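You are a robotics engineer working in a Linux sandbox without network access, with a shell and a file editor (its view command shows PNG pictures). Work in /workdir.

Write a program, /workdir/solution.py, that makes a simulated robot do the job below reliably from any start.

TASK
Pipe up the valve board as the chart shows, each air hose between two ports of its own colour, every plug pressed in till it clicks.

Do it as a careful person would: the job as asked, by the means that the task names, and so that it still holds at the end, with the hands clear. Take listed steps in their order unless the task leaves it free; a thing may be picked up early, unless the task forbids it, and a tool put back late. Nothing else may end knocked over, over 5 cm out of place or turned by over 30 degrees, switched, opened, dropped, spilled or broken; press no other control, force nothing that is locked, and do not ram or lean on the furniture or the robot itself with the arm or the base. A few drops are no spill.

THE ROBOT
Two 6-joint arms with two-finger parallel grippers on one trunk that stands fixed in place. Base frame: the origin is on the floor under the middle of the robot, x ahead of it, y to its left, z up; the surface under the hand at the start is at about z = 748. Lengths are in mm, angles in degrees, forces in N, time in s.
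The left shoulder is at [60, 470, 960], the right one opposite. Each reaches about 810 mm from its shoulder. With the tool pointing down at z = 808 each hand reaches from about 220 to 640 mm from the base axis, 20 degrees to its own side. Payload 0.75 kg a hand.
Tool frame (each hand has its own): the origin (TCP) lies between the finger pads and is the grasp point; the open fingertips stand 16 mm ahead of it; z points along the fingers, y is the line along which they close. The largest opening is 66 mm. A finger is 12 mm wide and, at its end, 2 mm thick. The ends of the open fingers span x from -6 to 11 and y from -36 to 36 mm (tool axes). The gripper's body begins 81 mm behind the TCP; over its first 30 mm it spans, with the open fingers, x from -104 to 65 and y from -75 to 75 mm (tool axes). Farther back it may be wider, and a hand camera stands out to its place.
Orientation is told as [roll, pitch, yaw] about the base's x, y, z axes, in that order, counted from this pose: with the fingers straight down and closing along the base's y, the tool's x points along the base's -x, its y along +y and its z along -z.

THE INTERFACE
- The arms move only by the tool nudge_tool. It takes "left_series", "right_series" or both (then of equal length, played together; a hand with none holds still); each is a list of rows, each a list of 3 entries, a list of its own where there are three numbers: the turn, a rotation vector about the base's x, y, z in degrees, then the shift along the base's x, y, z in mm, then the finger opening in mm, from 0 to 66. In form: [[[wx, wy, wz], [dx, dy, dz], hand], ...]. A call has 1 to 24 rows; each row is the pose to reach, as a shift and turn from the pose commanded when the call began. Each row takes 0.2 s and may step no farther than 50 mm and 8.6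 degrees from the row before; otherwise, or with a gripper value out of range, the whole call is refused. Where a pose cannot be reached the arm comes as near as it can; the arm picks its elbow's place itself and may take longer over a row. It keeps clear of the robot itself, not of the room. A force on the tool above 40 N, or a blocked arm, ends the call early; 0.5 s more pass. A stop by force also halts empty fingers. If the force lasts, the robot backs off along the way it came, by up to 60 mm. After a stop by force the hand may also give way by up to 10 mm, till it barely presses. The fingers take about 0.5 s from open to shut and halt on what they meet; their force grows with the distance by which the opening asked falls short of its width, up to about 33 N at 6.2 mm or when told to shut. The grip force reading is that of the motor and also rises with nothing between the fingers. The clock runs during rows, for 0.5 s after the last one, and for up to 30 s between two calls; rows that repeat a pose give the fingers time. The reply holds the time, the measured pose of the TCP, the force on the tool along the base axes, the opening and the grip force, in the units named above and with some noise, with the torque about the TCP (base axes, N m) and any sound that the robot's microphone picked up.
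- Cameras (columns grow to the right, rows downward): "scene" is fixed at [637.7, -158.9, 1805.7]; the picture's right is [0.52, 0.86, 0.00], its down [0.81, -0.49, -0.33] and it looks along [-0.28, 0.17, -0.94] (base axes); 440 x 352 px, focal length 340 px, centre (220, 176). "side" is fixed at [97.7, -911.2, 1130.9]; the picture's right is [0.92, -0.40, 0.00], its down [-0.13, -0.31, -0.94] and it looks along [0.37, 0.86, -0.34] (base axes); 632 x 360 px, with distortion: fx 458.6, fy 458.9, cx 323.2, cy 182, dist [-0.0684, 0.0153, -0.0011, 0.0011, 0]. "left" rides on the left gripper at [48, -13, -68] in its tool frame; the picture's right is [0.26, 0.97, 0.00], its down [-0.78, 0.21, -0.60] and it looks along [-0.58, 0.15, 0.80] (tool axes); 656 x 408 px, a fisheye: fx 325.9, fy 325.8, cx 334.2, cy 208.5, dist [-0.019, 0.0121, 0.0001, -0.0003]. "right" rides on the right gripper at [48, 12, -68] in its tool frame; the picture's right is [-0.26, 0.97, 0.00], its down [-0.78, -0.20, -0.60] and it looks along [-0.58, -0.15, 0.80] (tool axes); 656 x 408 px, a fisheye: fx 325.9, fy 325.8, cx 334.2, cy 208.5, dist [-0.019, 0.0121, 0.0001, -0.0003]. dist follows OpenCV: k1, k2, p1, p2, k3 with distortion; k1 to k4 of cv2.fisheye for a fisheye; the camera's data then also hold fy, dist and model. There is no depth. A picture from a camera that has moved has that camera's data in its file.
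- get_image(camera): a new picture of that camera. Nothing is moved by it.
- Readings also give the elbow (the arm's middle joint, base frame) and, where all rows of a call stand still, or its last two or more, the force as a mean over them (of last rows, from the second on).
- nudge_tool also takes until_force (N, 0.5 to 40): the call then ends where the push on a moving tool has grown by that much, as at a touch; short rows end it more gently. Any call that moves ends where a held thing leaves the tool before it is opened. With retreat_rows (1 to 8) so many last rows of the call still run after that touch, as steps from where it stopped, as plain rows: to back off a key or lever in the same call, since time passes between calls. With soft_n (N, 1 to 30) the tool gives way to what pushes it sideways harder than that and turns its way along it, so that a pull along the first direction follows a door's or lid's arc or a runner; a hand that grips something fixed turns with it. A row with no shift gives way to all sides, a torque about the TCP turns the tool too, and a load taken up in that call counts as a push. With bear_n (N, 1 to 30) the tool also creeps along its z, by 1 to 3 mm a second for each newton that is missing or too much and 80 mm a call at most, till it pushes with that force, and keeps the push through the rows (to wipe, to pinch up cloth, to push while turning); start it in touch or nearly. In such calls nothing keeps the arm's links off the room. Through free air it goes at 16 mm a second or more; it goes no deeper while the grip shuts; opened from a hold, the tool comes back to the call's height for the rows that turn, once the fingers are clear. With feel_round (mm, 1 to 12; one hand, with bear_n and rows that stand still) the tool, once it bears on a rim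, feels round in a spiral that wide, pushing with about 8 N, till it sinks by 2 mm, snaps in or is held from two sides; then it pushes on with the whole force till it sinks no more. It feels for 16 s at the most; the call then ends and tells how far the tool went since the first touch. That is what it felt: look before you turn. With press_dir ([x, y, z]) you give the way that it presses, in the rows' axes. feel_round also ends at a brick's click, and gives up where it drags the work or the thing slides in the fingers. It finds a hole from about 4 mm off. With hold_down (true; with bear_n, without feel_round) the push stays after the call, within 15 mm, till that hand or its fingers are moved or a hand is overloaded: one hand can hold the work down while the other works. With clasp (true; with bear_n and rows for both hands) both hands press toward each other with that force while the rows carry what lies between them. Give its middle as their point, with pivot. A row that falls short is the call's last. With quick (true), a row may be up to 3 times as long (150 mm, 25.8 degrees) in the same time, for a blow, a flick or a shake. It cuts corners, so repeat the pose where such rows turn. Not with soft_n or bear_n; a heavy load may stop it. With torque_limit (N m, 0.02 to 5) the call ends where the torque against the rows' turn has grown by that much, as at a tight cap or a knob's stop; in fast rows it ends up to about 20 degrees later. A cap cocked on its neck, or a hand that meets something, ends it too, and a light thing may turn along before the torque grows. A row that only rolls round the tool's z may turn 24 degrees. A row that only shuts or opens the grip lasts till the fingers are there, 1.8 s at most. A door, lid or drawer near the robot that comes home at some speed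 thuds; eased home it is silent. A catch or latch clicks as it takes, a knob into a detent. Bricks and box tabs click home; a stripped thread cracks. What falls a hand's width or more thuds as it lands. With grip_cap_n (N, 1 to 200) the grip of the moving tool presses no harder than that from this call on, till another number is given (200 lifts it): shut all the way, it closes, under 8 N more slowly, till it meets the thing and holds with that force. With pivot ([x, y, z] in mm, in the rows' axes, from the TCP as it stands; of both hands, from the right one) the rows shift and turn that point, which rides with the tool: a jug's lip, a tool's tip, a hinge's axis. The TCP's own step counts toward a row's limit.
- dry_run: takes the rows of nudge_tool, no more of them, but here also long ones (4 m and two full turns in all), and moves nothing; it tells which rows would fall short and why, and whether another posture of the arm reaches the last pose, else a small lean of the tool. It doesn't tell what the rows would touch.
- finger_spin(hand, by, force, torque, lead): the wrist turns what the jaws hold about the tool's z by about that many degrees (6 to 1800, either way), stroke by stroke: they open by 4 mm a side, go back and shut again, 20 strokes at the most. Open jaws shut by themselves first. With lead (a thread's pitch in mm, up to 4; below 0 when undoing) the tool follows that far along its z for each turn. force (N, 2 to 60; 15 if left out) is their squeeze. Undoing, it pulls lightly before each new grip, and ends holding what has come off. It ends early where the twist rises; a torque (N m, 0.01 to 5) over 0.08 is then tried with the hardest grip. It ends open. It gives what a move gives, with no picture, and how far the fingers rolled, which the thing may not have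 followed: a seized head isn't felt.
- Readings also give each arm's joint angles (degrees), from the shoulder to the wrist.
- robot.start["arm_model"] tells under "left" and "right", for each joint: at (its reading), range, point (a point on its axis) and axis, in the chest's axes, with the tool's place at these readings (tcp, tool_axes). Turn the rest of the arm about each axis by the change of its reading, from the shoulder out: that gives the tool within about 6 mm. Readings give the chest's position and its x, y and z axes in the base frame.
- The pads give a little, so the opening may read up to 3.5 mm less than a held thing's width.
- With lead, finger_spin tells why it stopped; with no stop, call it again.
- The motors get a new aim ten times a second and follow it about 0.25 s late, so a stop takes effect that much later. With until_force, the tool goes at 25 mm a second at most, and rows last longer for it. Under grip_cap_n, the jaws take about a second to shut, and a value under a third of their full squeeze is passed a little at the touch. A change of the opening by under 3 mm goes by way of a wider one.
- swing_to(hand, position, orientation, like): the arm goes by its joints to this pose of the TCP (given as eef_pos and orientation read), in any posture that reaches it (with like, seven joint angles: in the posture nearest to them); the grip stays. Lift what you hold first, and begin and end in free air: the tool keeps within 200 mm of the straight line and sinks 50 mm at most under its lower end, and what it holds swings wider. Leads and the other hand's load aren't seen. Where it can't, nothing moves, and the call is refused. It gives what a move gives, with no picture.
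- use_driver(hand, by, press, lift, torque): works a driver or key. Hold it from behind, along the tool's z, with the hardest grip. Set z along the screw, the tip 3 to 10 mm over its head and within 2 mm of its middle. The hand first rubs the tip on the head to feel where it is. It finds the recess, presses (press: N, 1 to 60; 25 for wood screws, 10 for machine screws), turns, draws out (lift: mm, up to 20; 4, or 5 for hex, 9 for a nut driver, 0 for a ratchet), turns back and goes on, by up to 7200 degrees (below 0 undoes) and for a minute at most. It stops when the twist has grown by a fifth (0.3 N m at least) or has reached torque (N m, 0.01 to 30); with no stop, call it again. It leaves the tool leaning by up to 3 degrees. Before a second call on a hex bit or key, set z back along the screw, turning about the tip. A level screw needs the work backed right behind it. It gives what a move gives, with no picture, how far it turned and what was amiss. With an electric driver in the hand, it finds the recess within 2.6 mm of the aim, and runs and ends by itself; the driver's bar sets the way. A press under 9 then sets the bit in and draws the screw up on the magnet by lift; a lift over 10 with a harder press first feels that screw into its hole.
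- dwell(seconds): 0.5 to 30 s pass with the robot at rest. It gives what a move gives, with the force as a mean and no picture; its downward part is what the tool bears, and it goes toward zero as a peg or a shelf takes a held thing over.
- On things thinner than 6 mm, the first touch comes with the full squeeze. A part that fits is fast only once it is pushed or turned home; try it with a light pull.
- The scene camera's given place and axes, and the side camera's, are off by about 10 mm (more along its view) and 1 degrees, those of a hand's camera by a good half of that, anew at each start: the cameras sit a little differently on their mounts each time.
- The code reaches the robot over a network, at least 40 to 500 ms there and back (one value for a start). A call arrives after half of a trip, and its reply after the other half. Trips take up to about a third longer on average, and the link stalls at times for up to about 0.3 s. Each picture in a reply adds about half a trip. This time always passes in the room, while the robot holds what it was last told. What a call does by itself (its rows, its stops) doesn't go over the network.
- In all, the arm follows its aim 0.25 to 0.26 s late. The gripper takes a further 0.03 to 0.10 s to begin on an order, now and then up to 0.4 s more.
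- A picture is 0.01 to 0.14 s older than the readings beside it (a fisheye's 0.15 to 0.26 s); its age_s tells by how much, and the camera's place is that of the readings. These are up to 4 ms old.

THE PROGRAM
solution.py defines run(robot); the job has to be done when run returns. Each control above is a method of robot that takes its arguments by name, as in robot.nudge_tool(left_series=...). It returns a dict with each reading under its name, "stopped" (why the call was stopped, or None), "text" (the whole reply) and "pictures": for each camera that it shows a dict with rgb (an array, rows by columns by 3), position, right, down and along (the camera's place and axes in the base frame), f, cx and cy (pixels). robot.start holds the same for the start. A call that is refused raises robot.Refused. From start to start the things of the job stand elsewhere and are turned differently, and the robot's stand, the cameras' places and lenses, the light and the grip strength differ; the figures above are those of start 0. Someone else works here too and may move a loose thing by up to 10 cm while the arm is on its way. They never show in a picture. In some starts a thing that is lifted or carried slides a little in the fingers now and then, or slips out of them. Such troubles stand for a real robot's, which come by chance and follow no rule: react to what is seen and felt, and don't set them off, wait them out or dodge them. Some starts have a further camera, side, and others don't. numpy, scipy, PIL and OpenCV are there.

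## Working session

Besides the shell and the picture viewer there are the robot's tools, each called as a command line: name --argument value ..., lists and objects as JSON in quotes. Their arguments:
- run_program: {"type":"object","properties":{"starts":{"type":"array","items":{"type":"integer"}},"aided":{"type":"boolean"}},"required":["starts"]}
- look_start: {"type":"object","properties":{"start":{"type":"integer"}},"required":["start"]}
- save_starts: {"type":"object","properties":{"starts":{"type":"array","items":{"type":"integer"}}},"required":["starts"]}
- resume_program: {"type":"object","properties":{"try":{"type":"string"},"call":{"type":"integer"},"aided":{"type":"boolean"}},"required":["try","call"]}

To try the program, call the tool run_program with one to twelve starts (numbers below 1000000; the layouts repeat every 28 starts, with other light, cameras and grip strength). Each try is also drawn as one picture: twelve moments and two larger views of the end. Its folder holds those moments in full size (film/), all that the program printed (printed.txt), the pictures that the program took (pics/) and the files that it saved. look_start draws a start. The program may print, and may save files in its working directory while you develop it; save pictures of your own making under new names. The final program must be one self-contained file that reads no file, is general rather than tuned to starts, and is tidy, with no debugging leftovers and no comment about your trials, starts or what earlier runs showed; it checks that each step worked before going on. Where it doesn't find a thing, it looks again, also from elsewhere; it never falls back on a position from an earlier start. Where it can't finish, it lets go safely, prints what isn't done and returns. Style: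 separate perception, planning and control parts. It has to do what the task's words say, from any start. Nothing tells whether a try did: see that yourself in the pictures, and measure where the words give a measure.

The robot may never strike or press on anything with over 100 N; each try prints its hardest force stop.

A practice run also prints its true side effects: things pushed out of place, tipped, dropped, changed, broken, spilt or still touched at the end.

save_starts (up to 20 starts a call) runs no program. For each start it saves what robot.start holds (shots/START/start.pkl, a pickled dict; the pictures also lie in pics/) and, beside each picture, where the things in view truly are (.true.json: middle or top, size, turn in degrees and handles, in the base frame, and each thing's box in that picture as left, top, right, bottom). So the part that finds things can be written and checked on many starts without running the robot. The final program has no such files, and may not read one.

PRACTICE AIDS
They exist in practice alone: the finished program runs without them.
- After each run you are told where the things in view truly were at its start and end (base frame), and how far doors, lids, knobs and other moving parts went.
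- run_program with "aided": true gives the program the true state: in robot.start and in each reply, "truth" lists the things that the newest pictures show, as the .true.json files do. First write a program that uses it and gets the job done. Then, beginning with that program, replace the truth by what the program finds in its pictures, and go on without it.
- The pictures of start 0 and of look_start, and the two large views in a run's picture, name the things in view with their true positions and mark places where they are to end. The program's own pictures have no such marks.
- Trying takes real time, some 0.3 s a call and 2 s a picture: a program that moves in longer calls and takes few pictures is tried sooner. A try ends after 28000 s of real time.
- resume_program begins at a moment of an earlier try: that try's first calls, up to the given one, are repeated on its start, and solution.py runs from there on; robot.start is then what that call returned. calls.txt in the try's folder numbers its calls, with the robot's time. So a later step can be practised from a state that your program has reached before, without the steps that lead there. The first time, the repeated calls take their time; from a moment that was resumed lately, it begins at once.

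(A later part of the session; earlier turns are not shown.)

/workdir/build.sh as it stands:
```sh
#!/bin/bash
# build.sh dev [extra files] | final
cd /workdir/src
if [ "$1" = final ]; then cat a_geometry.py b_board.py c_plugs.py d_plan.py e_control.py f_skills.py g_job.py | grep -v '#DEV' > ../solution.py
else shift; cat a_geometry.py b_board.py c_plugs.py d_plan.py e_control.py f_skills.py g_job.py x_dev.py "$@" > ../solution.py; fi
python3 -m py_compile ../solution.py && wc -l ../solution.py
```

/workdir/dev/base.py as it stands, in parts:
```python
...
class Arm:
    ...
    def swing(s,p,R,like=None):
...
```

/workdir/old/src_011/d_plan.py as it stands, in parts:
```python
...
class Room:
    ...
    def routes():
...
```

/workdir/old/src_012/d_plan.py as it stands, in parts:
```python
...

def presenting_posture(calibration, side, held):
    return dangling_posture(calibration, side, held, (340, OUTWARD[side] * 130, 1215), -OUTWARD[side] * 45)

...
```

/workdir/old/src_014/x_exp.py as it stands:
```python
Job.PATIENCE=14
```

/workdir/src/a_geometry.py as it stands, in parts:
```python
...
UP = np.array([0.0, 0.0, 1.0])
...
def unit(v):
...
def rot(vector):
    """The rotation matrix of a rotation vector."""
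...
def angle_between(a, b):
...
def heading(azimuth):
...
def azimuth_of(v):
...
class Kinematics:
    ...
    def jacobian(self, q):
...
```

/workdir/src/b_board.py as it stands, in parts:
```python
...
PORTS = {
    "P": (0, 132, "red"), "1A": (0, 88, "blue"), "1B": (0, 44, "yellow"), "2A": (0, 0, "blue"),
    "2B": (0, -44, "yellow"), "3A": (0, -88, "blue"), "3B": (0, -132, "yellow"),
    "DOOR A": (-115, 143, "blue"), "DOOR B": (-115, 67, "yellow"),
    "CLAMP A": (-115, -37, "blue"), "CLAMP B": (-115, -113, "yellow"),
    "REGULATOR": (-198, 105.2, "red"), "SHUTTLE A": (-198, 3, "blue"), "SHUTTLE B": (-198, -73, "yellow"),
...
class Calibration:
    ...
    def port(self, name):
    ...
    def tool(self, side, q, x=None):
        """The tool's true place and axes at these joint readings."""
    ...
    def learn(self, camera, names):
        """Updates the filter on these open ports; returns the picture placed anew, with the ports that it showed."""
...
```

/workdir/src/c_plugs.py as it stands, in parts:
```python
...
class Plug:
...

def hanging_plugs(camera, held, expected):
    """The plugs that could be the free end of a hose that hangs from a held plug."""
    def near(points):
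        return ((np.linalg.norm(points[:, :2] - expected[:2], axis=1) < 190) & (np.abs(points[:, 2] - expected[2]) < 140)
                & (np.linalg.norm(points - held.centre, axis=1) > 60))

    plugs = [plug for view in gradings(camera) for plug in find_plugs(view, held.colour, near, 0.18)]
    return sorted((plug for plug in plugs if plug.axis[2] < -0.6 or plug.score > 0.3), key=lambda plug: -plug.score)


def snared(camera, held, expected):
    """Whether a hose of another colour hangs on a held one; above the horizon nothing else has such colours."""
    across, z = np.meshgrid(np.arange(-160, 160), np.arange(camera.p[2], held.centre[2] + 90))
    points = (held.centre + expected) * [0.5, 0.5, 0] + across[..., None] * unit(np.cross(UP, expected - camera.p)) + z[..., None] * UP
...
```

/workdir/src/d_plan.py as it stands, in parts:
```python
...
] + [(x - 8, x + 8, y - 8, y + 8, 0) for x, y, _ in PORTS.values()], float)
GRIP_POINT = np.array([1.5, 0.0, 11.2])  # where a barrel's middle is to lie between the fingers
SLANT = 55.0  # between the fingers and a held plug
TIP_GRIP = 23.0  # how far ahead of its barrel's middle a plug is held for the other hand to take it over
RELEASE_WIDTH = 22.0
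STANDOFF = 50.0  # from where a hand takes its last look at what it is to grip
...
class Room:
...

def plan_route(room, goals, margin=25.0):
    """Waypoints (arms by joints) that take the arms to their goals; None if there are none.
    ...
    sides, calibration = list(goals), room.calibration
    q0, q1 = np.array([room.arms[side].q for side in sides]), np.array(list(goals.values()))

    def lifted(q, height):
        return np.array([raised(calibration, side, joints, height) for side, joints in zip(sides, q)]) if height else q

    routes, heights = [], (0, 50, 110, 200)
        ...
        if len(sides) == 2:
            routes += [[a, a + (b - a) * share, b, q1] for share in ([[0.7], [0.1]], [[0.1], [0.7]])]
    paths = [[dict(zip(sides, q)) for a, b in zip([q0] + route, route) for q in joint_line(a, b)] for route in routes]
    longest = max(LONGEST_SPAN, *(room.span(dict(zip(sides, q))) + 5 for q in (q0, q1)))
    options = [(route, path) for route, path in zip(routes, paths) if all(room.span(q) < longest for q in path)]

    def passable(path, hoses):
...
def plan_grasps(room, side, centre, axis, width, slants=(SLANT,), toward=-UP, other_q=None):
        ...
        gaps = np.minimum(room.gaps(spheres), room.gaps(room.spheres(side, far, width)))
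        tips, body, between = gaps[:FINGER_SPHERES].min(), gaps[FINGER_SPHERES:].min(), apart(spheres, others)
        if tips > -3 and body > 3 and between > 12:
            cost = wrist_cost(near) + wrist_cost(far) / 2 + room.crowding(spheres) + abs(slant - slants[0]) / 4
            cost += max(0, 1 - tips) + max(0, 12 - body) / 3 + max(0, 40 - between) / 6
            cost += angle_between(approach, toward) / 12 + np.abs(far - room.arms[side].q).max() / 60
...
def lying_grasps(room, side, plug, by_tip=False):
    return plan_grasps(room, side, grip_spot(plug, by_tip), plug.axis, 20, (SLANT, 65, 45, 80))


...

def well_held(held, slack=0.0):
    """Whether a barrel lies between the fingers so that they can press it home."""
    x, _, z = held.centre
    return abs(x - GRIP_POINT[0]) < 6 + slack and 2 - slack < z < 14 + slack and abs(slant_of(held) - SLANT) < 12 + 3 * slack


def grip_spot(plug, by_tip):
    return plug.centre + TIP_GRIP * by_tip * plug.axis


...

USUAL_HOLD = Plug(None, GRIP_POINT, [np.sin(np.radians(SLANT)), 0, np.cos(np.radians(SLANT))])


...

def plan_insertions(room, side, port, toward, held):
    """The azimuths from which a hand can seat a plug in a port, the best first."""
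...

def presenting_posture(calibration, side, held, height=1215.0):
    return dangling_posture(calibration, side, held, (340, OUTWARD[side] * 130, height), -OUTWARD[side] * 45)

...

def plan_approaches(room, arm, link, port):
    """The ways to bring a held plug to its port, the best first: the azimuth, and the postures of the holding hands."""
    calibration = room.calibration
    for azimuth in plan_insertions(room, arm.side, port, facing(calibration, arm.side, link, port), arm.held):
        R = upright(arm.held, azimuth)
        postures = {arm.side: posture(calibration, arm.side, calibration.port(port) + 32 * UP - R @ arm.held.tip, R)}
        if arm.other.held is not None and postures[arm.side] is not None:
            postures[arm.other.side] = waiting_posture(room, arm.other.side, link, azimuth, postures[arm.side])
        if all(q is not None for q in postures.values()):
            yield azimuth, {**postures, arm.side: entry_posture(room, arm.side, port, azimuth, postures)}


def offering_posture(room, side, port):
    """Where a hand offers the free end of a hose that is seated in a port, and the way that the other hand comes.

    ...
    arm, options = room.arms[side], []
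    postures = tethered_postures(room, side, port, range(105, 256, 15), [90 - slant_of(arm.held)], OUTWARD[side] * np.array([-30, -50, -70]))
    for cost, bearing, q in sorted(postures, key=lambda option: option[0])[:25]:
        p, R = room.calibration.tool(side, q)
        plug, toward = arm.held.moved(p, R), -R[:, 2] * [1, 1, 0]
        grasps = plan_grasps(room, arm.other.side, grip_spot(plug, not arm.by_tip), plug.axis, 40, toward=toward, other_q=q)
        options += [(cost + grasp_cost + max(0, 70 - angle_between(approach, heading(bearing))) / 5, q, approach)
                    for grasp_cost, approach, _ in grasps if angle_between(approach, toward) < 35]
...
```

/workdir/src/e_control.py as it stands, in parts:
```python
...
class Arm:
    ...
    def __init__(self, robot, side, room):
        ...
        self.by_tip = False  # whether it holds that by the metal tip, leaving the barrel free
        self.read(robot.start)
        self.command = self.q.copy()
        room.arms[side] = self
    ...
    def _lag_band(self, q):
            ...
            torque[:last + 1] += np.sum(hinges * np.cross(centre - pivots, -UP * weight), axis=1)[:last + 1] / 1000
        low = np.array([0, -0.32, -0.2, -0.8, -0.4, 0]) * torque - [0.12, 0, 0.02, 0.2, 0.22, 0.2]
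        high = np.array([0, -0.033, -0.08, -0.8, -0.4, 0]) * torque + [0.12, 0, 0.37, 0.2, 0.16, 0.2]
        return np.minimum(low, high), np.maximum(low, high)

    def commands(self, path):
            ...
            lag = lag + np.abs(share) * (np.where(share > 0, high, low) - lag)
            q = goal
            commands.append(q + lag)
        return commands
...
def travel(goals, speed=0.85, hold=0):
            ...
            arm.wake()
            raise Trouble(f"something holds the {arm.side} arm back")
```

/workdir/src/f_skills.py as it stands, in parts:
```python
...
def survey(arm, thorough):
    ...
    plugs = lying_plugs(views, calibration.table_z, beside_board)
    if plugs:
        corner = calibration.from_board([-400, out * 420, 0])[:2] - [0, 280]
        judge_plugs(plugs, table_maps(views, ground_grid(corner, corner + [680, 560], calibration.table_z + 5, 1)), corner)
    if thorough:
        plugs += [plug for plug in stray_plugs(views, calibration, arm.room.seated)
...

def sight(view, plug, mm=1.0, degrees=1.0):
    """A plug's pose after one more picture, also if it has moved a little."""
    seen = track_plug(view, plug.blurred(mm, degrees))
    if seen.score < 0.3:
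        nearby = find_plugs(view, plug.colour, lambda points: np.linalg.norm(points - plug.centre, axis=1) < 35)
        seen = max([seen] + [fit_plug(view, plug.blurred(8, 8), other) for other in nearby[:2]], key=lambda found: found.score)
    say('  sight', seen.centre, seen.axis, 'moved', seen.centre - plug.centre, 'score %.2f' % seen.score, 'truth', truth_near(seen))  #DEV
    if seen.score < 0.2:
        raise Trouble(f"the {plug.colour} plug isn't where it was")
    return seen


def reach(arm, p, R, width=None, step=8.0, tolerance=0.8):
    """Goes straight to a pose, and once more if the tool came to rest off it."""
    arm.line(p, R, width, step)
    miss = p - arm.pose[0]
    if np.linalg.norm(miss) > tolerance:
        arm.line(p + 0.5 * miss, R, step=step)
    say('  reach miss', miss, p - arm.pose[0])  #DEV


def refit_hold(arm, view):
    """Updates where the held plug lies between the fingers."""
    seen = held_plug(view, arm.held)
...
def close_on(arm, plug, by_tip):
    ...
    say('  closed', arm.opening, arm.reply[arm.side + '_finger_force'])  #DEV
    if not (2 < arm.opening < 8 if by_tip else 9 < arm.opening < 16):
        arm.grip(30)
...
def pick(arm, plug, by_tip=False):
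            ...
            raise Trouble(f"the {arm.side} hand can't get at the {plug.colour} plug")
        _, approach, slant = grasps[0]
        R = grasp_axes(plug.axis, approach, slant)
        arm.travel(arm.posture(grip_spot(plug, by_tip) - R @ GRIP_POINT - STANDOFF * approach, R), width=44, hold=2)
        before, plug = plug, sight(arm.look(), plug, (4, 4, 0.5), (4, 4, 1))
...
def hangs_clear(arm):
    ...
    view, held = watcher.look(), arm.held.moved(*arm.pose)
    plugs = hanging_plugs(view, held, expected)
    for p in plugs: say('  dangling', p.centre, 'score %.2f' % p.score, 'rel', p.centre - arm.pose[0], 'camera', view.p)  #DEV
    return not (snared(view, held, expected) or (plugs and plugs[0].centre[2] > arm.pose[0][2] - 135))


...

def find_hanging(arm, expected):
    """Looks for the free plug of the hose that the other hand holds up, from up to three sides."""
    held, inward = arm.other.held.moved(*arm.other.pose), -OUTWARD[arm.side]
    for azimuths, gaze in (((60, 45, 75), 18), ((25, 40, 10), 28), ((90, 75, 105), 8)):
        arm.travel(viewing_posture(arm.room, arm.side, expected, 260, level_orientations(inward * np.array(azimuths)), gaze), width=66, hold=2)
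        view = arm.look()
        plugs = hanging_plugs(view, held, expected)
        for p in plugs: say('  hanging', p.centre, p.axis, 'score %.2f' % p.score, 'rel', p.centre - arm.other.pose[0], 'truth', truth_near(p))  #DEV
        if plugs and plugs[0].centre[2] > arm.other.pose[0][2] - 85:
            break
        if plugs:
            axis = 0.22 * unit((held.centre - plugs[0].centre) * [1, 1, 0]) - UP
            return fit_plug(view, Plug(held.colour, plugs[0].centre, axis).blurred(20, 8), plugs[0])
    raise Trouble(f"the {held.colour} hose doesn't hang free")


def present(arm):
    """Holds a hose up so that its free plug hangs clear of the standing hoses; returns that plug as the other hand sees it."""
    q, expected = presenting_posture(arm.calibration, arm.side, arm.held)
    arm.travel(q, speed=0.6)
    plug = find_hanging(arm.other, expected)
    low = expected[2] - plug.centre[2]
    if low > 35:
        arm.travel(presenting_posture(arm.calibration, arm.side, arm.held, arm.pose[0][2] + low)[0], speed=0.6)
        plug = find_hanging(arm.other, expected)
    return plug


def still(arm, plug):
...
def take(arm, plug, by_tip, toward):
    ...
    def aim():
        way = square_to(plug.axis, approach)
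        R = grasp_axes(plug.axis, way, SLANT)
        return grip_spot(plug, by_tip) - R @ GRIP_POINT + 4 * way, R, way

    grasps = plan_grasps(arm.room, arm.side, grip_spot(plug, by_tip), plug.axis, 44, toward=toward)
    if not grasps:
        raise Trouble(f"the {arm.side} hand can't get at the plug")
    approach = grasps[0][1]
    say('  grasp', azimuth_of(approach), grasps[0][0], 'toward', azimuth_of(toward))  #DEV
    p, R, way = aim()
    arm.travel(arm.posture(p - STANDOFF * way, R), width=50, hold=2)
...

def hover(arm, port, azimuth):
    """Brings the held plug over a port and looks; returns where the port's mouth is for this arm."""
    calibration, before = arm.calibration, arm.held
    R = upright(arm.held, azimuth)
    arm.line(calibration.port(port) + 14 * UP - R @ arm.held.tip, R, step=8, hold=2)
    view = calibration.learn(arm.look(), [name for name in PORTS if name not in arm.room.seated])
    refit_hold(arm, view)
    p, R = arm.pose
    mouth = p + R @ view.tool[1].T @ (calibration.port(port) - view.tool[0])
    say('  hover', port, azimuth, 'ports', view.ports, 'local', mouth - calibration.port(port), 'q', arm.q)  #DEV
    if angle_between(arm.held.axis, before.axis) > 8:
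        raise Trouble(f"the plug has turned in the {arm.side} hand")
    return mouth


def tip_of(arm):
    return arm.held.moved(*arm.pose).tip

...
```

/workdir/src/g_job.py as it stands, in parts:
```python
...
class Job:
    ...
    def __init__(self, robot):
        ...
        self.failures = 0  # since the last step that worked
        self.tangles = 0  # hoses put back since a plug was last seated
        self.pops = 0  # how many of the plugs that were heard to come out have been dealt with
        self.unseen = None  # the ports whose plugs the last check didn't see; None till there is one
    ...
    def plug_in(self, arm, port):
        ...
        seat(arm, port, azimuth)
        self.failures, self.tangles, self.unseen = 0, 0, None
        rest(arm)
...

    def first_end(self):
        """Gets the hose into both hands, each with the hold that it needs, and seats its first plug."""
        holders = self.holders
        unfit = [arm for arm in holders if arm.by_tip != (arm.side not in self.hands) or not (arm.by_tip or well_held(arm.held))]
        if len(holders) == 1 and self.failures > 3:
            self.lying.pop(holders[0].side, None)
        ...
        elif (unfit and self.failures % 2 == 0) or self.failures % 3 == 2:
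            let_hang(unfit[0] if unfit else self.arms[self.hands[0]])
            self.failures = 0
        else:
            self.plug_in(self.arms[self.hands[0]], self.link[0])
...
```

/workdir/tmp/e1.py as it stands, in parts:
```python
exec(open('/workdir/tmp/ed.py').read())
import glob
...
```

```bash
cd /workdir && cat > tmp/e2.py <<'E'
exec(open('/workdir/tmp/ed.py').read())
P='d_plan.py'
sub(P,'''GRIP_POINT = np.array([1.5, 0.0, 11.2])  # where a barrel's middle is to lie between the fingers
SLANT = 55.0  # between the fingers and a held plug
TIP_GRIP = 23.0  # how far ahead of its barrel's middle a plug is held for the other hand to take it over
''','''GRIP_POINT = np.array([1.5, 0.0, 11.2])  # the middle of the fingers' pads
# A plug is held by its barrel, or by its tip for the other hand to take it over: where along its axis ...
BARREL_GRIP, TIP_GRIP = -1.5, 24.5
SLANT, TIP_SLANT = 55.0, 80.0  # ... and at what angle to the fingers
''',
'''def plan_route(room, goals, margin=25.0):''','''def between(calibration, side, q0, q1, share):
    """A posture so far on the way from one to another, with the tool on the straight line."""
    q, goal = q0 + share * (q1 - q0), (1 - share) * calibration.tool(side, q0)[0] + share * calibration.tool(side, q1)[0]
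    for _ in range(3):
        q[:3] += np.linalg.solve(calibration.kinematics[side].jacobian(q)[:3, :3], goal - calibration.tool(side, q)[0])
    return q


def plan_route(room, goals, margin=25.0):''',
'''            routes += [[a, a + (b - a) * share, b, q1] for share in ([[0.7], [0.1]], [[0.1], [0.7]])]
''','''            routes += [[a, a + (b - a) * share, b, q1] for share in ([[0.7], [0.1]], [[0.1], [0.7]])]
        if room.span({}):
            routes.append([a] + [np.array([between(calibration, *ends, share) for ends in zip(sides, a, b)])
                                 for share in (0.25, 0.5, 0.75)] + [b, q1])
''',
'''    q0, q1 = np.array([room.arms[side].q for side in sides]), np.array(list(goals.values()))

''','''    q0, q1 = np.array([room.arms[side].q for side in sides]), np.array(list(goals.values()))
    if room.separation(goals) < min(0, room.separation({})):
        return None

''',
'''        tips, body, between = gaps[:FINGER_SPHERES].min(), gaps[FINGER_SPHERES:].min(), apart(spheres, others)
        if tips > -3 and body > 3 and between > 12:''','''        tips, body, spacing = gaps[:FINGER_SPHERES].min(), gaps[FINGER_SPHERES:].min(), apart(spheres, others)
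        if tips > -3 and body > 3 and spacing > 12:''','max(0, 40 - between) / 6','max(0, 40 - spacing) / 6',
'''    return plan_grasps(room, side, grip_spot(plug, by_tip), plug.axis, 20, (SLANT, 65, 45, 80))
''','''    return plan_grasps(room, side, grip_spot(plug, by_tip), plug.axis, 20, (TIP_SLANT, 90) if by_tip else (SLANT, 65, 45, 80))


def airy_grasps(room, side, plug, by_tip, toward, other_q=None):
    return plan_grasps(room, side, grip_spot(plug, by_tip), plug.axis, 40, (TIP_SLANT, 70) if by_tip else (SLANT,), toward, other_q)
''',
'''USUAL_HOLD = Plug(None, GRIP_POINT, [np.sin(np.radians(SLANT)), 0, np.cos(np.radians(SLANT))])
''','''USUAL_HOLD = Plug(None, [0, 0, -BARREL_GRIP], UP).moved(GRIP_POINT, rot([0, SLANT, 0]))
''',
'''    postures = tethered_postures(room, side, port, range(105, 256, 15), [90 - slant_of(arm.held)], OUTWARD[side] * np.array([-30, -50, -70]))
''','''    elevation = max(90 - slant_of(arm.held), 20)
    postures = tethered_postures(room, side, port, range(105, 256, 15), [elevation], OUTWARD[side] * np.array([-30, -50, -70]))
''',
'''        grasps = plan_grasps(room, arm.other.side, grip_spot(plug, not arm.by_tip), plug.axis, 40, toward=toward, other_q=q)
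''','''        grasps = airy_grasps(room, arm.other.side, plug, not arm.by_tip, toward, q)
''',
'''def presenting_posture(calibration, side, held, height=1215.0):
    return dangling_posture(calibration, side, held, (340, OUTWARD[side] * 130, height), -OUTWARD[side] * 45)''',
'''def presenting_posture(calibration, side, held):
    return dangling_posture(calibration, side, held, (340, OUTWARD[side] * 130, 1215), -OUTWARD[side] * 45)''',
)
put(P,'Room.clearance','''    def separation(self, postures):
        """The room between the arms in these postures; an arm without one stays where it is."""
        return apart(*(self.spheres(side, postures.get(side, arm.q), arm.width) for side, arm in self.arms.items()))

    def clearance(self, postures, hoses=False):
        """The least room that the arms have in these postures."""
        spheres = {side: self.spheres(side, postures.get(side, arm.q), arm.width) for side, arm in self.arms.items()}
        gaps = [self.gaps(spheres[side]).min() for side in postures]
        if hoses:
            gaps += [self.hose_gap(spheres[side]) for side in postures]
        return min(gaps + [apart(*spheres.values()) - 10])
''')
put(P,'well_held','''def well_held(held, slack=0.0):
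    """Whether a barrel lies between the fingers so that they can press it home."""
    along, deep = np.array([held.axis, np.cross([0, 1, 0], held.axis)]) @ (held.centre - USUAL_HOLD.centre)
    return abs(along) < 5 + slack and abs(deep - 1) < 6 + slack and abs(slant_of(held) - SLANT) < 12 + 3 * slack
''')
put(P,'grip_spot','''def grip_spot(plug, by_tip):
    return plug.centre + (TIP_GRIP if by_tip else BARREL_GRIP) * plug.axis
''')
put(P,'plan_insertions','''def plan_insertions(room, side, link, port, held):
    """The ways in which a hand can seat a plug in a port, the best first: cost and azimuth."""
    poses = insertion_poses(room, side, port, facing(room.calibration, side, link, port), held)
    return sorted((cost + room.crowding(spheres), azimuth) for azimuth, cost, spheres in poses)


def awkward(room, arm, link, port):
    """Whether a plug is held so that it is much harder to seat in a port than it need be."""
    actual, usual = (min(plan_insertions(room, arm.side, link, port, held), default=(200,))[0] for held in (arm.held, USUAL_HOLD))
    say('  awkward', arm.side, port, round(actual, 1), round(usual, 1), well_held(arm.held))  #DEV
    return actual > usual + 10 or not well_held(arm.held)
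''')
put(P,'plan_approaches','''def plan_approaches(room, arm, link, port):
    """The good ways to bring a held plug to its port, the best first: the azimuth, and the postures of the holding hands."""
    calibration, limit = room.calibration, np.inf
    for cost, azimuth in plan_insertions(room, arm.side, link, port, arm.held):
        if cost > limit:
            break
        R = upright(arm.held, azimuth)
        postures = {arm.side: posture(calibration, arm.side, calibration.port(port) + 32 * UP - R @ arm.held.tip, R)}
        if arm.other.held is not None and postures[arm.side] is not None:
            postures[arm.other.side] = waiting_posture(room, arm.other.side, link, azimuth, postures[arm.side])
        if all(q is not None for q in postures.values()):
            limit = min(limit, cost + 8)
            yield azimuth, {**postures, arm.side: entry_posture(room, arm.side, port, azimuth, postures)}
''')

C='e_control.py'
sub(C,'''        self.read(robot.start)
''','''        self.friction = np.zeros((2, 6))  # what has been learnt about the joints' lag, backward and forward
        self.aim = None  # the joints' last goal, and the way that they came there
        self.read(robot.start)
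''','- [0.12, 0, 0.02, 0.2, 0.22, 0.2]','- [0.12, 0.2, 0.02, 0.2, 0.22, 0.2]',
'''        return np.minimum(low, high), np.maximum(low, high)
''','''        return np.sort(np.sort([low, high], axis=0) + self.friction, axis=0)

    def learn_friction(self):
        """Corrects the lag by how far the joints have come to rest off their goal, after a move through free air."""
        goal, way = self.aim
        self.friction += 0.15 * np.clip(goal - self.q, -0.8, 0.8) * [way == -1, way == 1]
''','''            q = goal
''','''            q, self.aim = goal, (goal, share)
''','''            raise Trouble(f"something holds the {arm.side} arm back")
''','''            raise Trouble(f"something holds the {arm.side} arm back")
        arm.learn_friction()
''')

S='f_skills.py'
put(S,'sight','''def sight(view, plug, mm=1.0, degrees=1.0):
    """A plug's pose after one more picture, also if it has moved a little."""
    def sightings():
        yield from (track_plug(graded, plug.blurred(mm, degrees)) for graded in gradings(view))
        for graded in gradings(view):
            nearby = find_plugs(graded, plug.colour, lambda points: np.linalg.norm(points - plug.centre, axis=1) < 35)
            yield from (fit_plug(graded, plug.blurred(8, 8), other) for other in nearby[:2])

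    seen = None
    for count, found in enumerate(sightings()):
        seen = found if seen is None or found.score > seen.score + 0.05 else seen
        if seen.score > (0.45 if count < 2 else 0.3):
            break
    say('  sight', seen.centre, seen.axis, 'moved', seen.centre - plug.centre, 'score %.2f' % seen.score, count, 'truth', truth_near(seen))  #DEV
    if seen.score < 0.2:
        raise Trouble(f"the {plug.colour} plug isn't where it was")
    return seen
''')
put(S,'reach','''def reach(arm, p, R, width=None, step=8.0, tolerance=0.8):
    """Goes straight to a pose, and again if the tool comes to rest off it."""
    arm.line(p, R, width, step)
    arm.learn_friction()
    first = p - arm.pose[0]  #DEV
    for limit in (tolerance, 3 * tolerance):
        miss = p - arm.pose[0]
        if np.linalg.norm(miss) > limit:
            arm.line(p + 0.5 * miss, R, step=step)
    say('  reach miss', first, p - arm.pose[0], arm.friction[:, :3].ravel())  #DEV
''')
sub(S,'''    if not (2 < arm.opening < 8 if by_tip else 9 < arm.opening < 16):''','''    if not (2 if by_tip else 9.8) < arm.opening < 16:''',
'''    plugs = hanging_plugs(view, held, expected)
    for p in plugs: say('  dangling', p.centre, 'score %.2f' % p.score, 'rel', p.centre - arm.pose[0], 'camera', view.p)  #DEV
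    return not (snared(view, held, expected) or (plugs and plugs[0].centre[2] > arm.pose[0][2] - 135))
''','''    rest(watcher)
    plugs = [plug for plug in hanging_plugs(view, held, expected) if plug.score > 0.3]
    for p in plugs[:1]: say('  dangling', p.centre, 'score %.2f' % p.score, 'rel', p.centre - arm.pose[0], 'camera', view.p)  #DEV
    return not (snared(view, held, expected) or (plugs and plugs[0].centre[2] > arm.pose[0][2] - 135))
''',
'''        R = grasp_axes(plug.axis, way, SLANT)
        return grip_spot(plug, by_tip) - R @ GRIP_POINT + 4 * way, R, way

    grasps = plan_grasps(arm.room, arm.side, grip_spot(plug, by_tip), plug.axis, 44, toward=toward)
''','''        R = grasp_axes(plug.axis, way, slant)
        return grip_spot(plug, by_tip) - R @ GRIP_POINT + 1.5 * way, R, way

    grasps = airy_grasps(arm.room, arm.side, plug, by_tip, toward)
''','''    approach = grasps[0][1]
    say('  grasp', azimuth_of(approach), grasps[0][0], 'toward', azimuth_of(toward))  #DEV
''','''    _, approach, slant = grasps[0]
    say('  grasp %.0f cost %.1f toward %.0f slant %.0f' % (azimuth_of(approach), grasps[0][0], azimuth_of(toward), slant))  #DEV
''')
put(S,'find_hanging','''def find_hanging(arm, expected):
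    """Looks for the free plug of the hose that the other hand holds up, from up to three sides; it may still swing."""
    held, inward = arm.other.held.moved(*arm.other.pose), -OUTWARD[arm.side]
    for azimuths, gaze in (((60, 45, 75), 20), ((25, 40, 10), 30), ((90, 75, 105), 20)):
        arm.travel(viewing_posture(arm.room, arm.side, expected, 260, level_orientations(inward * np.array(azimuths)), gaze), width=66)
        for pause, least in ((1.0, 0.4), (4.0, 0.25)):
            arm.call("dwell", seconds=pause)
            plugs = [plug for plug in hanging_plugs(arm.look(), held, expected) if plug.score > least]
            for p in plugs[:1]: say('  hanging', p.centre, p.axis, 'score %.2f' % p.score, 'rel', p.centre - arm.other.pose[0], 'truth', truth_near(p))  #DEV
            if plugs and plugs[0].centre[2] > arm.other.pose[0][2] - 85:
                raise Trouble(f"the {held.colour} hose has a loop in it")
            if plugs:
                axis = 0.22 * unit((held.centre - plugs[0].centre) * [1, 1, 0]) - UP
                return fit_plug(plugs[0].view, Plug(held.colour, plugs[0].centre, axis).blurred(20, 8), plugs[0])
    raise Trouble(f"the {held.colour} hose doesn't hang free")
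''')
put(S,'present','''def present(arm):
    """Holds a hose up so that its free plug hangs handy for the other hand; returns that plug as this sees it."""
    q, expected = presenting_posture(arm.calibration, arm.side, arm.held)
    arm.travel(q, speed=0.6)
    plug, handy = find_hanging(arm.other, expected), expected - [30, OUTWARD[arm.side] * 40, 0]
    shift = handy - plug.centre
    if shift[2] > 35 or np.linalg.norm(shift[:2]) > 55:
        p, R = arm.pose
        arm.travel(within_reach(arm.calibration, arm.side, p + shift, R), speed=0.4)
        plug = find_hanging(arm.other, handy)
    return plug
''')
put(S,'hover','''def hover(arm, port, azimuth):
    """Stands the held plug over a port and looks; returns where the port's mouth is for this arm."""
    room, calibration = arm.room, arm.calibration
    for _ in range(2):
        before, R = arm.held, upright(arm.held, azimuth)
        arm.line(calibration.port(port) + 14 * UP - R @ arm.held.tip, R, step=8, hold=2)
        view = calibration.learn(arm.look(), [name for name in PORTS if name not in room.seated])
        refit_hold(arm, view)
        p, R = arm.pose
        mouth = p + R @ view.tool[1].T @ (calibration.port(port) - view.tool[0])
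        say('  hover', port, azimuth, 'ports', view.ports, 'local', mouth - calibration.port(port), 'q', arm.q)  #DEV
        if angle_between(arm.held.axis, before.axis) < 6:
            return mouth
        if not any(way == azimuth for way, *_ in insertion_poses(room, arm.side, port, azimuth, arm.held)):
            break
    raise Trouble(f"the plug has turned in the {arm.side} hand")
''')
put(S,'seat','''def draw_out(arm, mouth):
    """Lifts the held plug off a port, gently while it may be wedged in it."""
    for force in (-3, -7):
        if arm.held is not None and tip_of(arm)[2] < mouth[2] - 2:
            push(arm, mouth, arm.pose[1], force, sink=-4)
    arm.line(arm.pose[0] + 30 * UP, step=5)


def seat(arm, port, azimuth):
    """Presses the held plug into a port till it clicks, and lets go; else the hand goes back the way it came."""
    sounds, entry, mouth = arm.room.sounds, arm.pose, arm.calibration.port(port)
    earlier = len(sounds)

    def clicked():
        return sounds[earlier:][-1:] == ["snap"]

    try:
        mouth = hover(arm, port, azimuth)
        spot = enter(arm, mouth, azimuth, clicked)
        if spot is not None:
            press_home(arm, (spot + mouth) / 2, azimuth, clicked)
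        if not clicked():
            raise Trouble(f"the plug didn't click into {port}")
    except Trouble:
        if not clicked():
            draw_out(arm, mouth)
            arm.line(*entry)
            raise
    arm.room.seated.add(port)
    withdraw(arm, -heading(azimuth))
''')
put('c_plugs.py','hanging_plugs','''def hanging_plugs(camera, held, expected):
    """The plugs that could be the free end of a hose that hangs from a held plug, the clearest first."""
    def near(points):
        return ((np.linalg.norm(points[:, :2] - expected[:2], axis=1) < 190) & (np.abs(points[:, 2] - expected[2]) < 140)
                & (np.linalg.norm(points - held.centre, axis=1) > 60))

    plugs = []
    for view in gradings(camera):
        for plug in find_plugs(view, held.colour, near, 0.2):
            axis = 0.22 * unit((held.centre - plug.centre) * [1, 1, 0]) - UP
            plugs.append(fit_plug(view, Plug(held.colour, plug.centre, axis).blurred(20, 8), plug))
    return sorted(plugs, key=lambda plug: -plug.score)
''')
sub(S,'''            if plugs:
                axis = 0.22 * unit((held.centre - plugs[0].centre) * [1, 1, 0]) - UP
                return fit_plug(plugs[0].view, Plug(held.colour, plugs[0].centre, axis).blurred(20, 8), plugs[0])
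''','''            if plugs:
                return plugs[0]
''')
J='g_job.py'
sub(J,'''        unfit = [arm for arm in holders if arm.by_tip != (arm.side not in self.hands) or not (arm.by_tip or well_held(arm.held))]
''','''        unfit = [arm for arm in holders if len(holders) == 2 and not self.fit(arm)]
''','''            let_hang(unfit[0] if unfit else self.arms[self.hands[0]])
            self.failures = 0
''','''            self.regrips += 1
            let_hang(unfit[0] if unfit else self.arms[self.hands[0]])
            self.failures = 0
''','''    def first_end(self):''','''    def fit(self, arm):
        """Whether a hand holds its plug as its part calls for; after some new grips a poorer hold will do."""
        if arm.by_tip or arm.side not in self.hands:
            return arm.by_tip == (arm.side not in self.hands)
        if self.regrips > 2:
            return well_held(arm.held, 2.5)
        return not awkward(self.room, arm, self.link, self.link[self.hands.index(arm.side)])

    def first_end(self):''','''        self.tangles = 0  # hoses put back since a plug was last seated
''','''        self.tangles, self.regrips = 0, 0  # hoses put back, and plugs gripped anew, since one was last seated
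''','''        self.failures, self.tangles, self.unseen = 0, 0, None''','''        self.failures, self.tangles, self.regrips, self.unseen = 0, 0, 0, None''')
E
python3 tmp/e2.py && ./build.sh dev x_exp.py && OMP_NUM_THREADS=1 python3 tmp/hd.py | sed 's/, /,/g' | cut -c1-2600 | tr '|' '\n' | grep -c . ; cat tmp/fk.py | head -60
```

```text
2393 ../solution.py
76
# kinematic dry run of solution.py with stubbed perception
import sys,os,pickle,json,glob,numpy as np,time
sys.path.insert(0,'/workdir/tmp'); from fake import Fake
def make(st):
    G={}; exec(compile(open('/workdir/solution.py').read(),'solution.py','exec'),G)
    class F(Fake):
        def dwell(s,seconds): return s.reply()
        def reply(s):
            r=Fake.reply(s); r['text']='heard: snap'; r['stopped']=None; r.pop('truth',None)
            for k in s.K:
                a=G['ARMS'].get(k); r[k+'_width']=max(G['THICK'][k],s.w[k])
            return r
    G['ARMS']={}; G['GONE']=[]; G['THICK']={'left':12.7,'right':12.7}
    f=F(st,G); truth=f.start.pop('truth'); Plug=G['Plug']; b=np.load('/workdir/tmp/boards.npy')[st]
    def lying(views,z,allowed):
        out=[]
        P=[(t['name'].split()[0],np.array(t['centre']),t['yaw']) for t in truth if 'plug' in t['name']]
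        far=max([t for t in truth if t['name']=='blue air hose'],key=lambda t:t['centre'][0])['centre']
        K=np.array(max([t for t in truth if t['name']=='blue air hose'],key=lambda t:t['centre'][0])['corners']); K=K[np.argsort(K[:,1])]; ax=G['unit']((K[0]+K[1]-K[2]-K[3])*[1,1,0]); ac=np.cross(ax,[0,0,1.])
        P+=[('blue',np.array(far)+120*ax+d*ac,G['azimuth_of'](ax)+90) for d in(-22,22)]+[('yellow',np.array([b[0]+40+d,b[1]-270,747]),0) for d in(-22,22)]
        for c,p,yaw in P:
            ax=G['heading'](yaw-90); ax=ax*np.sign(ax[1]*(b[1]-p[1])); p=p-9*ax; p[2]=z+7
            if allowed(p[None])[0] and not any(c==c2 and np.linalg.norm(p-p2)<75 for c2,p2 in G['GONE']): out.append(Plug(c,p,ax,score=0.6))
        return out
    def judge(plugs,m,c):
        for p in plugs: p.room=17; p.covered=0
    G['lying_plugs']=lying; G['judge_plugs']=judge; G['table_maps']=lambda *a:None
    G['track_plug']=lambda v,p:Plug(p.colour,p.centre,p.axis,p.cov,0.6)
    G['held_plug']=lambda v,p:Plug(p.colour,p.centre,p.axis,None,0.6); G['seated_score']=lambda v,c,p:float(G['unhidden'](v,c.port(p)[None])[0]); G['stray_plugs']=lambda *a:[]
    G['find_chart']=lambda v,c:(np.array([120,0,0.]),0.9)
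    G['read_chart']=lambda *a:[("P", "REGULATOR"),("1A", "SHUTTLE A"),("1B", "SHUTTLE B"),("2A", "DOOR A"), ("2B", "DOOR B"), ("3A", "CLAMP A"), ("3B", "CLAMP B")]
    def fp(view,colour,allowed):
        ray=view.tool[1]@G['rot']([0,-18,0])[:,2]; c=view.p+ray*260
        return [Plug(colour,c,[0.1,0,-1],np.eye(6)*0.01,0.6)]
    G['hanging_plugs']=lambda v,h,e:[Plug(h.colour,e,[0.1,0,-1],np.eye(6)*0.01,0.6)]; G['snared']=lambda *a:False; G['fit_plug']=lambda v,p,o=None:p
    learn=G['Calibration'].learn
    def l2(s,cam,names):
        if cam.rgb.max()>0: return learn(s,cam,names)
        cam=s.place(cam); cam.ports=[]; return cam
    G['Calibration'].learn=l2
    push=G['push']; G['push']=lambda arm,spot,R,force,rows=2:(push(arm,spot,R,0.1*force,rows),6)[1]
    co=G['close_on']
    def co2(arm,plug,by_tip):
        if plug.centre[2]<770: G['GONE'].append((plug.colour,plug.centre))
        G['THICK'][arm.side]=4.5 if by_tip else 12.7; co(arm,plug,by_tip)
    G['close_on']=co2
    return G,f
if __name__=='__main__':
    for st in map(int,sys.argv[1:]):
        d=f'/tmp/fk/x_start{st}'; os.makedirs(d,exist_ok=True); os.chdir(d); G,f=make(st); t=time.time(); G['run'](f)
        L=open('log.txt').read().splitlines(); print(st,'%.0fs'%(time.time()-t),*[l[:110] for l in L if 'TROUBLE' in l or 'Error' in l or 'END' in l or 'File' in l][-8:],sep='\n   ')
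```

```bash
cd /workdir && python3 - <<'E'
import pickle,numpy as np
r=pickle.load(open('/tmp/hres.pkl','rb'))
s=np.array([x[3][0][1] if x[3] else 0 for x in r]); ok=np.array([x[2] for x in r])
for k in (0,1): print(k,np.histogram(s[ok==k],[0,.1,.25,.4,.5,1])[0])
E
sed -i "s/G\['push'\]=lambda arm,spot,R,force,rows=2:(push(arm,spot,R,0.1\*force,rows),6)\[1\]/G['push']=lambda arm,spot,R,force,rows=2,sink=2:(push(arm,spot,R,0.1*force,rows,sink),6)[1]/" tmp/fk.py
sed -i "s/G\['hanging_plugs'\]=lambda v,h,e:\[Plug(h.colour,e,/G['hanging_plugs']=lambda v,h,e:[Plug(h.colour,np.array([365,33*np.sign(h.centre[1]),h.centre[2]-175]) if h.centre[2]<1250 else e,/" tmp/fk.py
(OMP_NUM_THREADS=1 python3 tmp/fk.py 11 > /tmp/fk1.txt 2>&1 & OMP_NUM_THREADS=1 python3 tmp/fk.py 14 > /tmp/fk2.txt 2>&1; wait); cat /tmp/fk1.txt /tmp/fk2.txt; grep -E "LINK|SEAT|awkward|offer|grasp" /tmp/fk/x_start11/log.txt | cut -c1-130
```

```text
0 [15  3 24  4 25]
1 [  0   1  16   8 146]
Trying again: something holds the right arm back.
All 7 hoses are plugged in as the chart shows.
11
   135s
   [350 591s] TROUBLE something holds the right arm back
   [561 929s] END cpu 121
All 7 hoses are plugged in as the chart shows.
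14
   132s
   [550 943s] END cpu 123
[57 106s] LINK ('1B', 'SHUTTLE B') ('right', 'left') right [ 344.07 -368.51  745.69]
[79 148s]   grasp -10 cost 1.2 toward -14 slant 55
[88 165s]   awkward left SHUTTLE B 2.3 2.3 True
[88 165s]   awkward right 1B 0.1 0.1 True
[88 165s] SEAT right 1B 80
[102 188s] SEAT left SHUTTLE B -30
[129 228s] LINK ('2A', 'DOOR A') ('right', 'left') left [410.31 160.99 745.69]
[150 264s]   grasp 10 cost 1.3 toward 14 slant 55
[159 281s]   awkward left DOOR A 0.5 0.5 True
[159 281s]   awkward right 2A 0.1 0.1 True
[159 281s] SEAT right 2A 80
[173 304s] SEAT left DOOR A -80
[199 341s] LINK ('2B', 'DOOR B') ('right', 'left') left [509.75 134.91 745.69]
[220 377s]   grasp 10 cost 1.2 toward 14 slant 55
[229 394s]   awkward left DOOR B 0.7 0.7 True
[229 394s]   awkward right 2B 0.1 0.1 True
[229 394s] SEAT right 2B 80
[243 416s] SEAT left DOOR B -10
[269 453s] LINK ('3A', 'CLAMP A') ('right', 'left') right [ 449.53 -336.99  745.69]
[291 494s]   grasp -10 cost 1.2 toward -14 slant 55
[300 511s]   awkward left CLAMP A 5.6 4.9 True
[300 511s]   awkward right 3A 0.0 0.0 True
[300 511s] SEAT right 3A 90
[314 535s] SEAT left CLAMP A -30
[341 575s] LINK ('3B', 'CLAMP B') ('right', 'right') right [ 622.45 -357.24  745.69]
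[362 610s]   grasp -10 cost 1.8 toward -14 slant 80
[370 630s]   awkward right 3B 0.0 0.0 True
[370 630s] SEAT right 3B 90
[384 654s]   offer [-154.  -89.  205.] az -85 el 20 q [ 55.  58.  32.  52.  35. -64.]
[387 658s]   grasp 88 cost 4.9 toward 88 slant 55
[400 673s] SEAT right CLAMP B 70
[426 710s] LINK ('1A', 'SHUTTLE A') ('left', 'right') left [632.46 145.78 745.69]
[446 745s]   grasp 10 cost 1.2 toward 14 slant 55
[455 762s]   awkward left 1A 0.1 0.1 True
[455 762s]   awkward right SHUTTLE A 0.1 0.1 True
[455 762s] SEAT left 1A -80
[469 787s] SEAT right SHUTTLE A 10
[494 822s] LINK ('P', 'REGULATOR') ('left', 'right') left [355.59 145.89 745.69]
[516 859s]   grasp 10 cost 1.2 toward 14 slant 55
[525 876s]   awkward left P 0.0 0.1 True
[525 876s]   awkward right REGULATOR 3.8 3.0 True
[525 876s] SEAT left P -90
[539 903s] SEAT right REGULATOR 20
```

```bash
cd /workdir && grep -E "^\[(34[1-9]|35[0-3]) " /tmp/fk/x_start11/log.txt | cut -c1-200; cat tmp/fake.py | head -40; python3 - <<'E'
import pickle,sys
import numpy as np
np.set_printoptions(precision=1,suppress=True)
f=open('/tmp/fk/x_start11/log.pkl','rb'); pickle.load(f); n=0
while n<351:
    x=pickle.load(f); n+=1
    if n>=345 and x[0]!='get_image': print(n,x[0],[len(v) for k,v in x[1].items() if 'series' in k],np.array(x[2]['right_joint angles']),np.array(x[2]['right_eef_pos']))
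E
```

```text
[341 575s]    TEXT ['heard: snap']
[341 575s]   choice -0.9 ('3B', 'CLAMP B') right [ 622.45 -357.24  745.69]
[341 575s]   choice 0.1 ('3B', 'CLAMP B') right [ 666.45 -357.24  745.69]
[341 575s]   choice 2.6 ('1A', 'SHUTTLE A') left [632.46 145.78 745.69]
[341 575s] LINK ('3B', 'CLAMP B') ('right', 'right') right [ 622.45 -357.24  745.69]
[342 581s]    TEXT ['heard: snap']
[343 581s]   sight [ 622.45 -357.24  745.69] [-0.  1. -0.] moved [0. 0. 0.] score 0.60 0 truth None
[344 582s]    TEXT ['heard: snap']
[344 582s]   reach miss [ 0.03 -0.21 -0.72] [ 0.03 -0.21 -0.72] [-0.   -1.32  0.03  0.    0.    0.03]
[345 583s]    TEXT ['heard: snap']
[345 583s]   at plug [ 2.55  0.05 12.01] F [ 0.  -0.1 -0.3] [ 0.  -0.1 -0.3]
[346 585s]    TEXT ['heard: snap']
[346 585s]   closed 12.7 0.1
[347 585s]   hold [ 2.55  0.   12.01] [54.94  0.  ] tip [25.47  0.   28.09] score 0.60 w 12.7
[348 586s]    TEXT ['heard: snap']
[349 590s]    TEXT ['heard: snap']
[350 591s]    TEXT ['heard: snap']
[350 591s] TROUBLE something holds the right arm back
[353 593s]    TEXT ['heard: snap']
# kinematic stand-in for the robot, to catch programming errors
import pickle,sys,os,numpy as np
from scipy.spatial.transform import Rotation
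class Fake:
    class Refused(Exception): pass
    def __init__(s,st,G):
        s.start=pickle.load(open(f'/workdir/shots/{st}/start.pkl','rb')); s.G=G; s.K={k:G['Kinematics'](s.start,k) for k in('left','right')}
        import json; th={}
        for c in('scene','side','left','right'):
            for t in json.load(open(f'/workdir/shots/{st}/pics/000_{c}.true.json'))['things']: th[str(t['centre'])]=t
        s.start['truth']=list(th.values())
        s.q={k:s.K[k].measured(s.start) for k in s.K}; s.cmd={k:s.K[k].pose(s.q[k]) for k in s.K}; s.w={k:66 for k in s.K}; s.t=0
        s.seat={}
        for k in s.K:
            c=G['Camera'](s.start['pictures'][k]); p,R=s.K[k].pose(s.q[k]); s.seat[k]=(R.T@(c.p-p),R.T@c.R)
    def reply(s):
        r=dict(s.start); r['time_s']=s.t; r['text']=''; r['pictures']={}
        for k in s.K:
            p,R=s.K[k].pose(s.q[k]); r[k+'_eef_pos']=p.tolist(); r[k+'_orientation']=Rotation.from_matrix(R@np.diag([-1.,1,-1])).as_euler('xyz',degrees=True).tolist(); r[k+'_joint angles']=np.insert(s.q[k],2,0).tolist(); r[k+'_width']=max(12.7,s.w[k])
        return r
    def set(s,k,p,R):
        q=s.K[k].refine(s.q[k],p,R,rounds=8); s.cmd[k]=(p,R); s.qc=q
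        lo=np.array([-.12,-2.6,-.7,-.2,-.2,-.2]); hi=np.array([.12,-.26,.1,.2,.2,.2]); s.q[k]=q-np.clip(q-s.q[k],lo,hi)
    def swing_to(s,hand,position,orientation,like=None):
        s.set(hand,np.array(position),Rotation.from_euler('xyz',orientation,degrees=True).as_matrix()@np.diag([-1.,1,-1])); s.t+=1; return s.reply()
    def nudge_tool(s,**kw):
        for k in s.K:
            rows=kw.get(k+'_series')
            if not rows: continue
            assert len(rows)<=24; p0,R0=s.cmd[k]
            for w,d,g in rows:
                p,R=p0+d,s.G['rot'](w)@R0
                assert np.linalg.norm(p-s.cmd[k][0])<50 and np.linalg.norm(s.G['rotvec'](R@s.cmd[k][1].T))<8.6
                s.set(k,p,R); s.w[k]=g
            s.t+=0.5+0.2*len(rows)
        return s.reply()
    def get_image(s,camera):
        d=dict(s.start['pictures'][camera])
        if camera in s.K:
            p,R=s.K[camera].pose(s.q[camera]); cp,cR=p+R@s.seat[camera][0],R@s.seat[camera][1]; d.update(position=cp,right=cR[:,0],down=cR[:,1],along=cR[:,2],rgb=d['rgb']*0)
345 nudge_tool [4] [-1.  61.6  0.  54.5 36.6 67.3 72.3] [ 627.6 -370.2  751.3]
346 nudge_tool [4] [-1.  61.6  0.  54.5 36.6 67.3 72.3] [ 627.6 -370.2  751.3]
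348 nudge_tool [4] [-1.  56.2  0.  55.3 36.3 69.5 74. ] [ 633.6 -369.4  801.9]
349 nudge_tool [16] [-24.4  38.5   0.   41.5  92.7 112.6  98.3] [ 547.6 -488.9 1204.8]
350 swing_to [] [-24.4  38.5   0.   41.5  92.9 112.6  98.3] [ 547.4 -488.8 1205.6]
```

```bash
cd /workdir && python3 - <<'E'
exec(open('/workdir/tmp/ed.py').read())
sub('e_control.py','''        self.friction += 0.15 * np.clip(goal - self.q, -0.8, 0.8) * [way == -1, way == 1]
''','''        self.friction = np.clip(self.friction + 0.15 * np.clip(goal - self.q, -0.8, 0.8) * [way == -1, way == 1], -0.7, 0.7)
''')
E
./build.sh dev x_exp.py
```

```text
2393 ../solution.py
```

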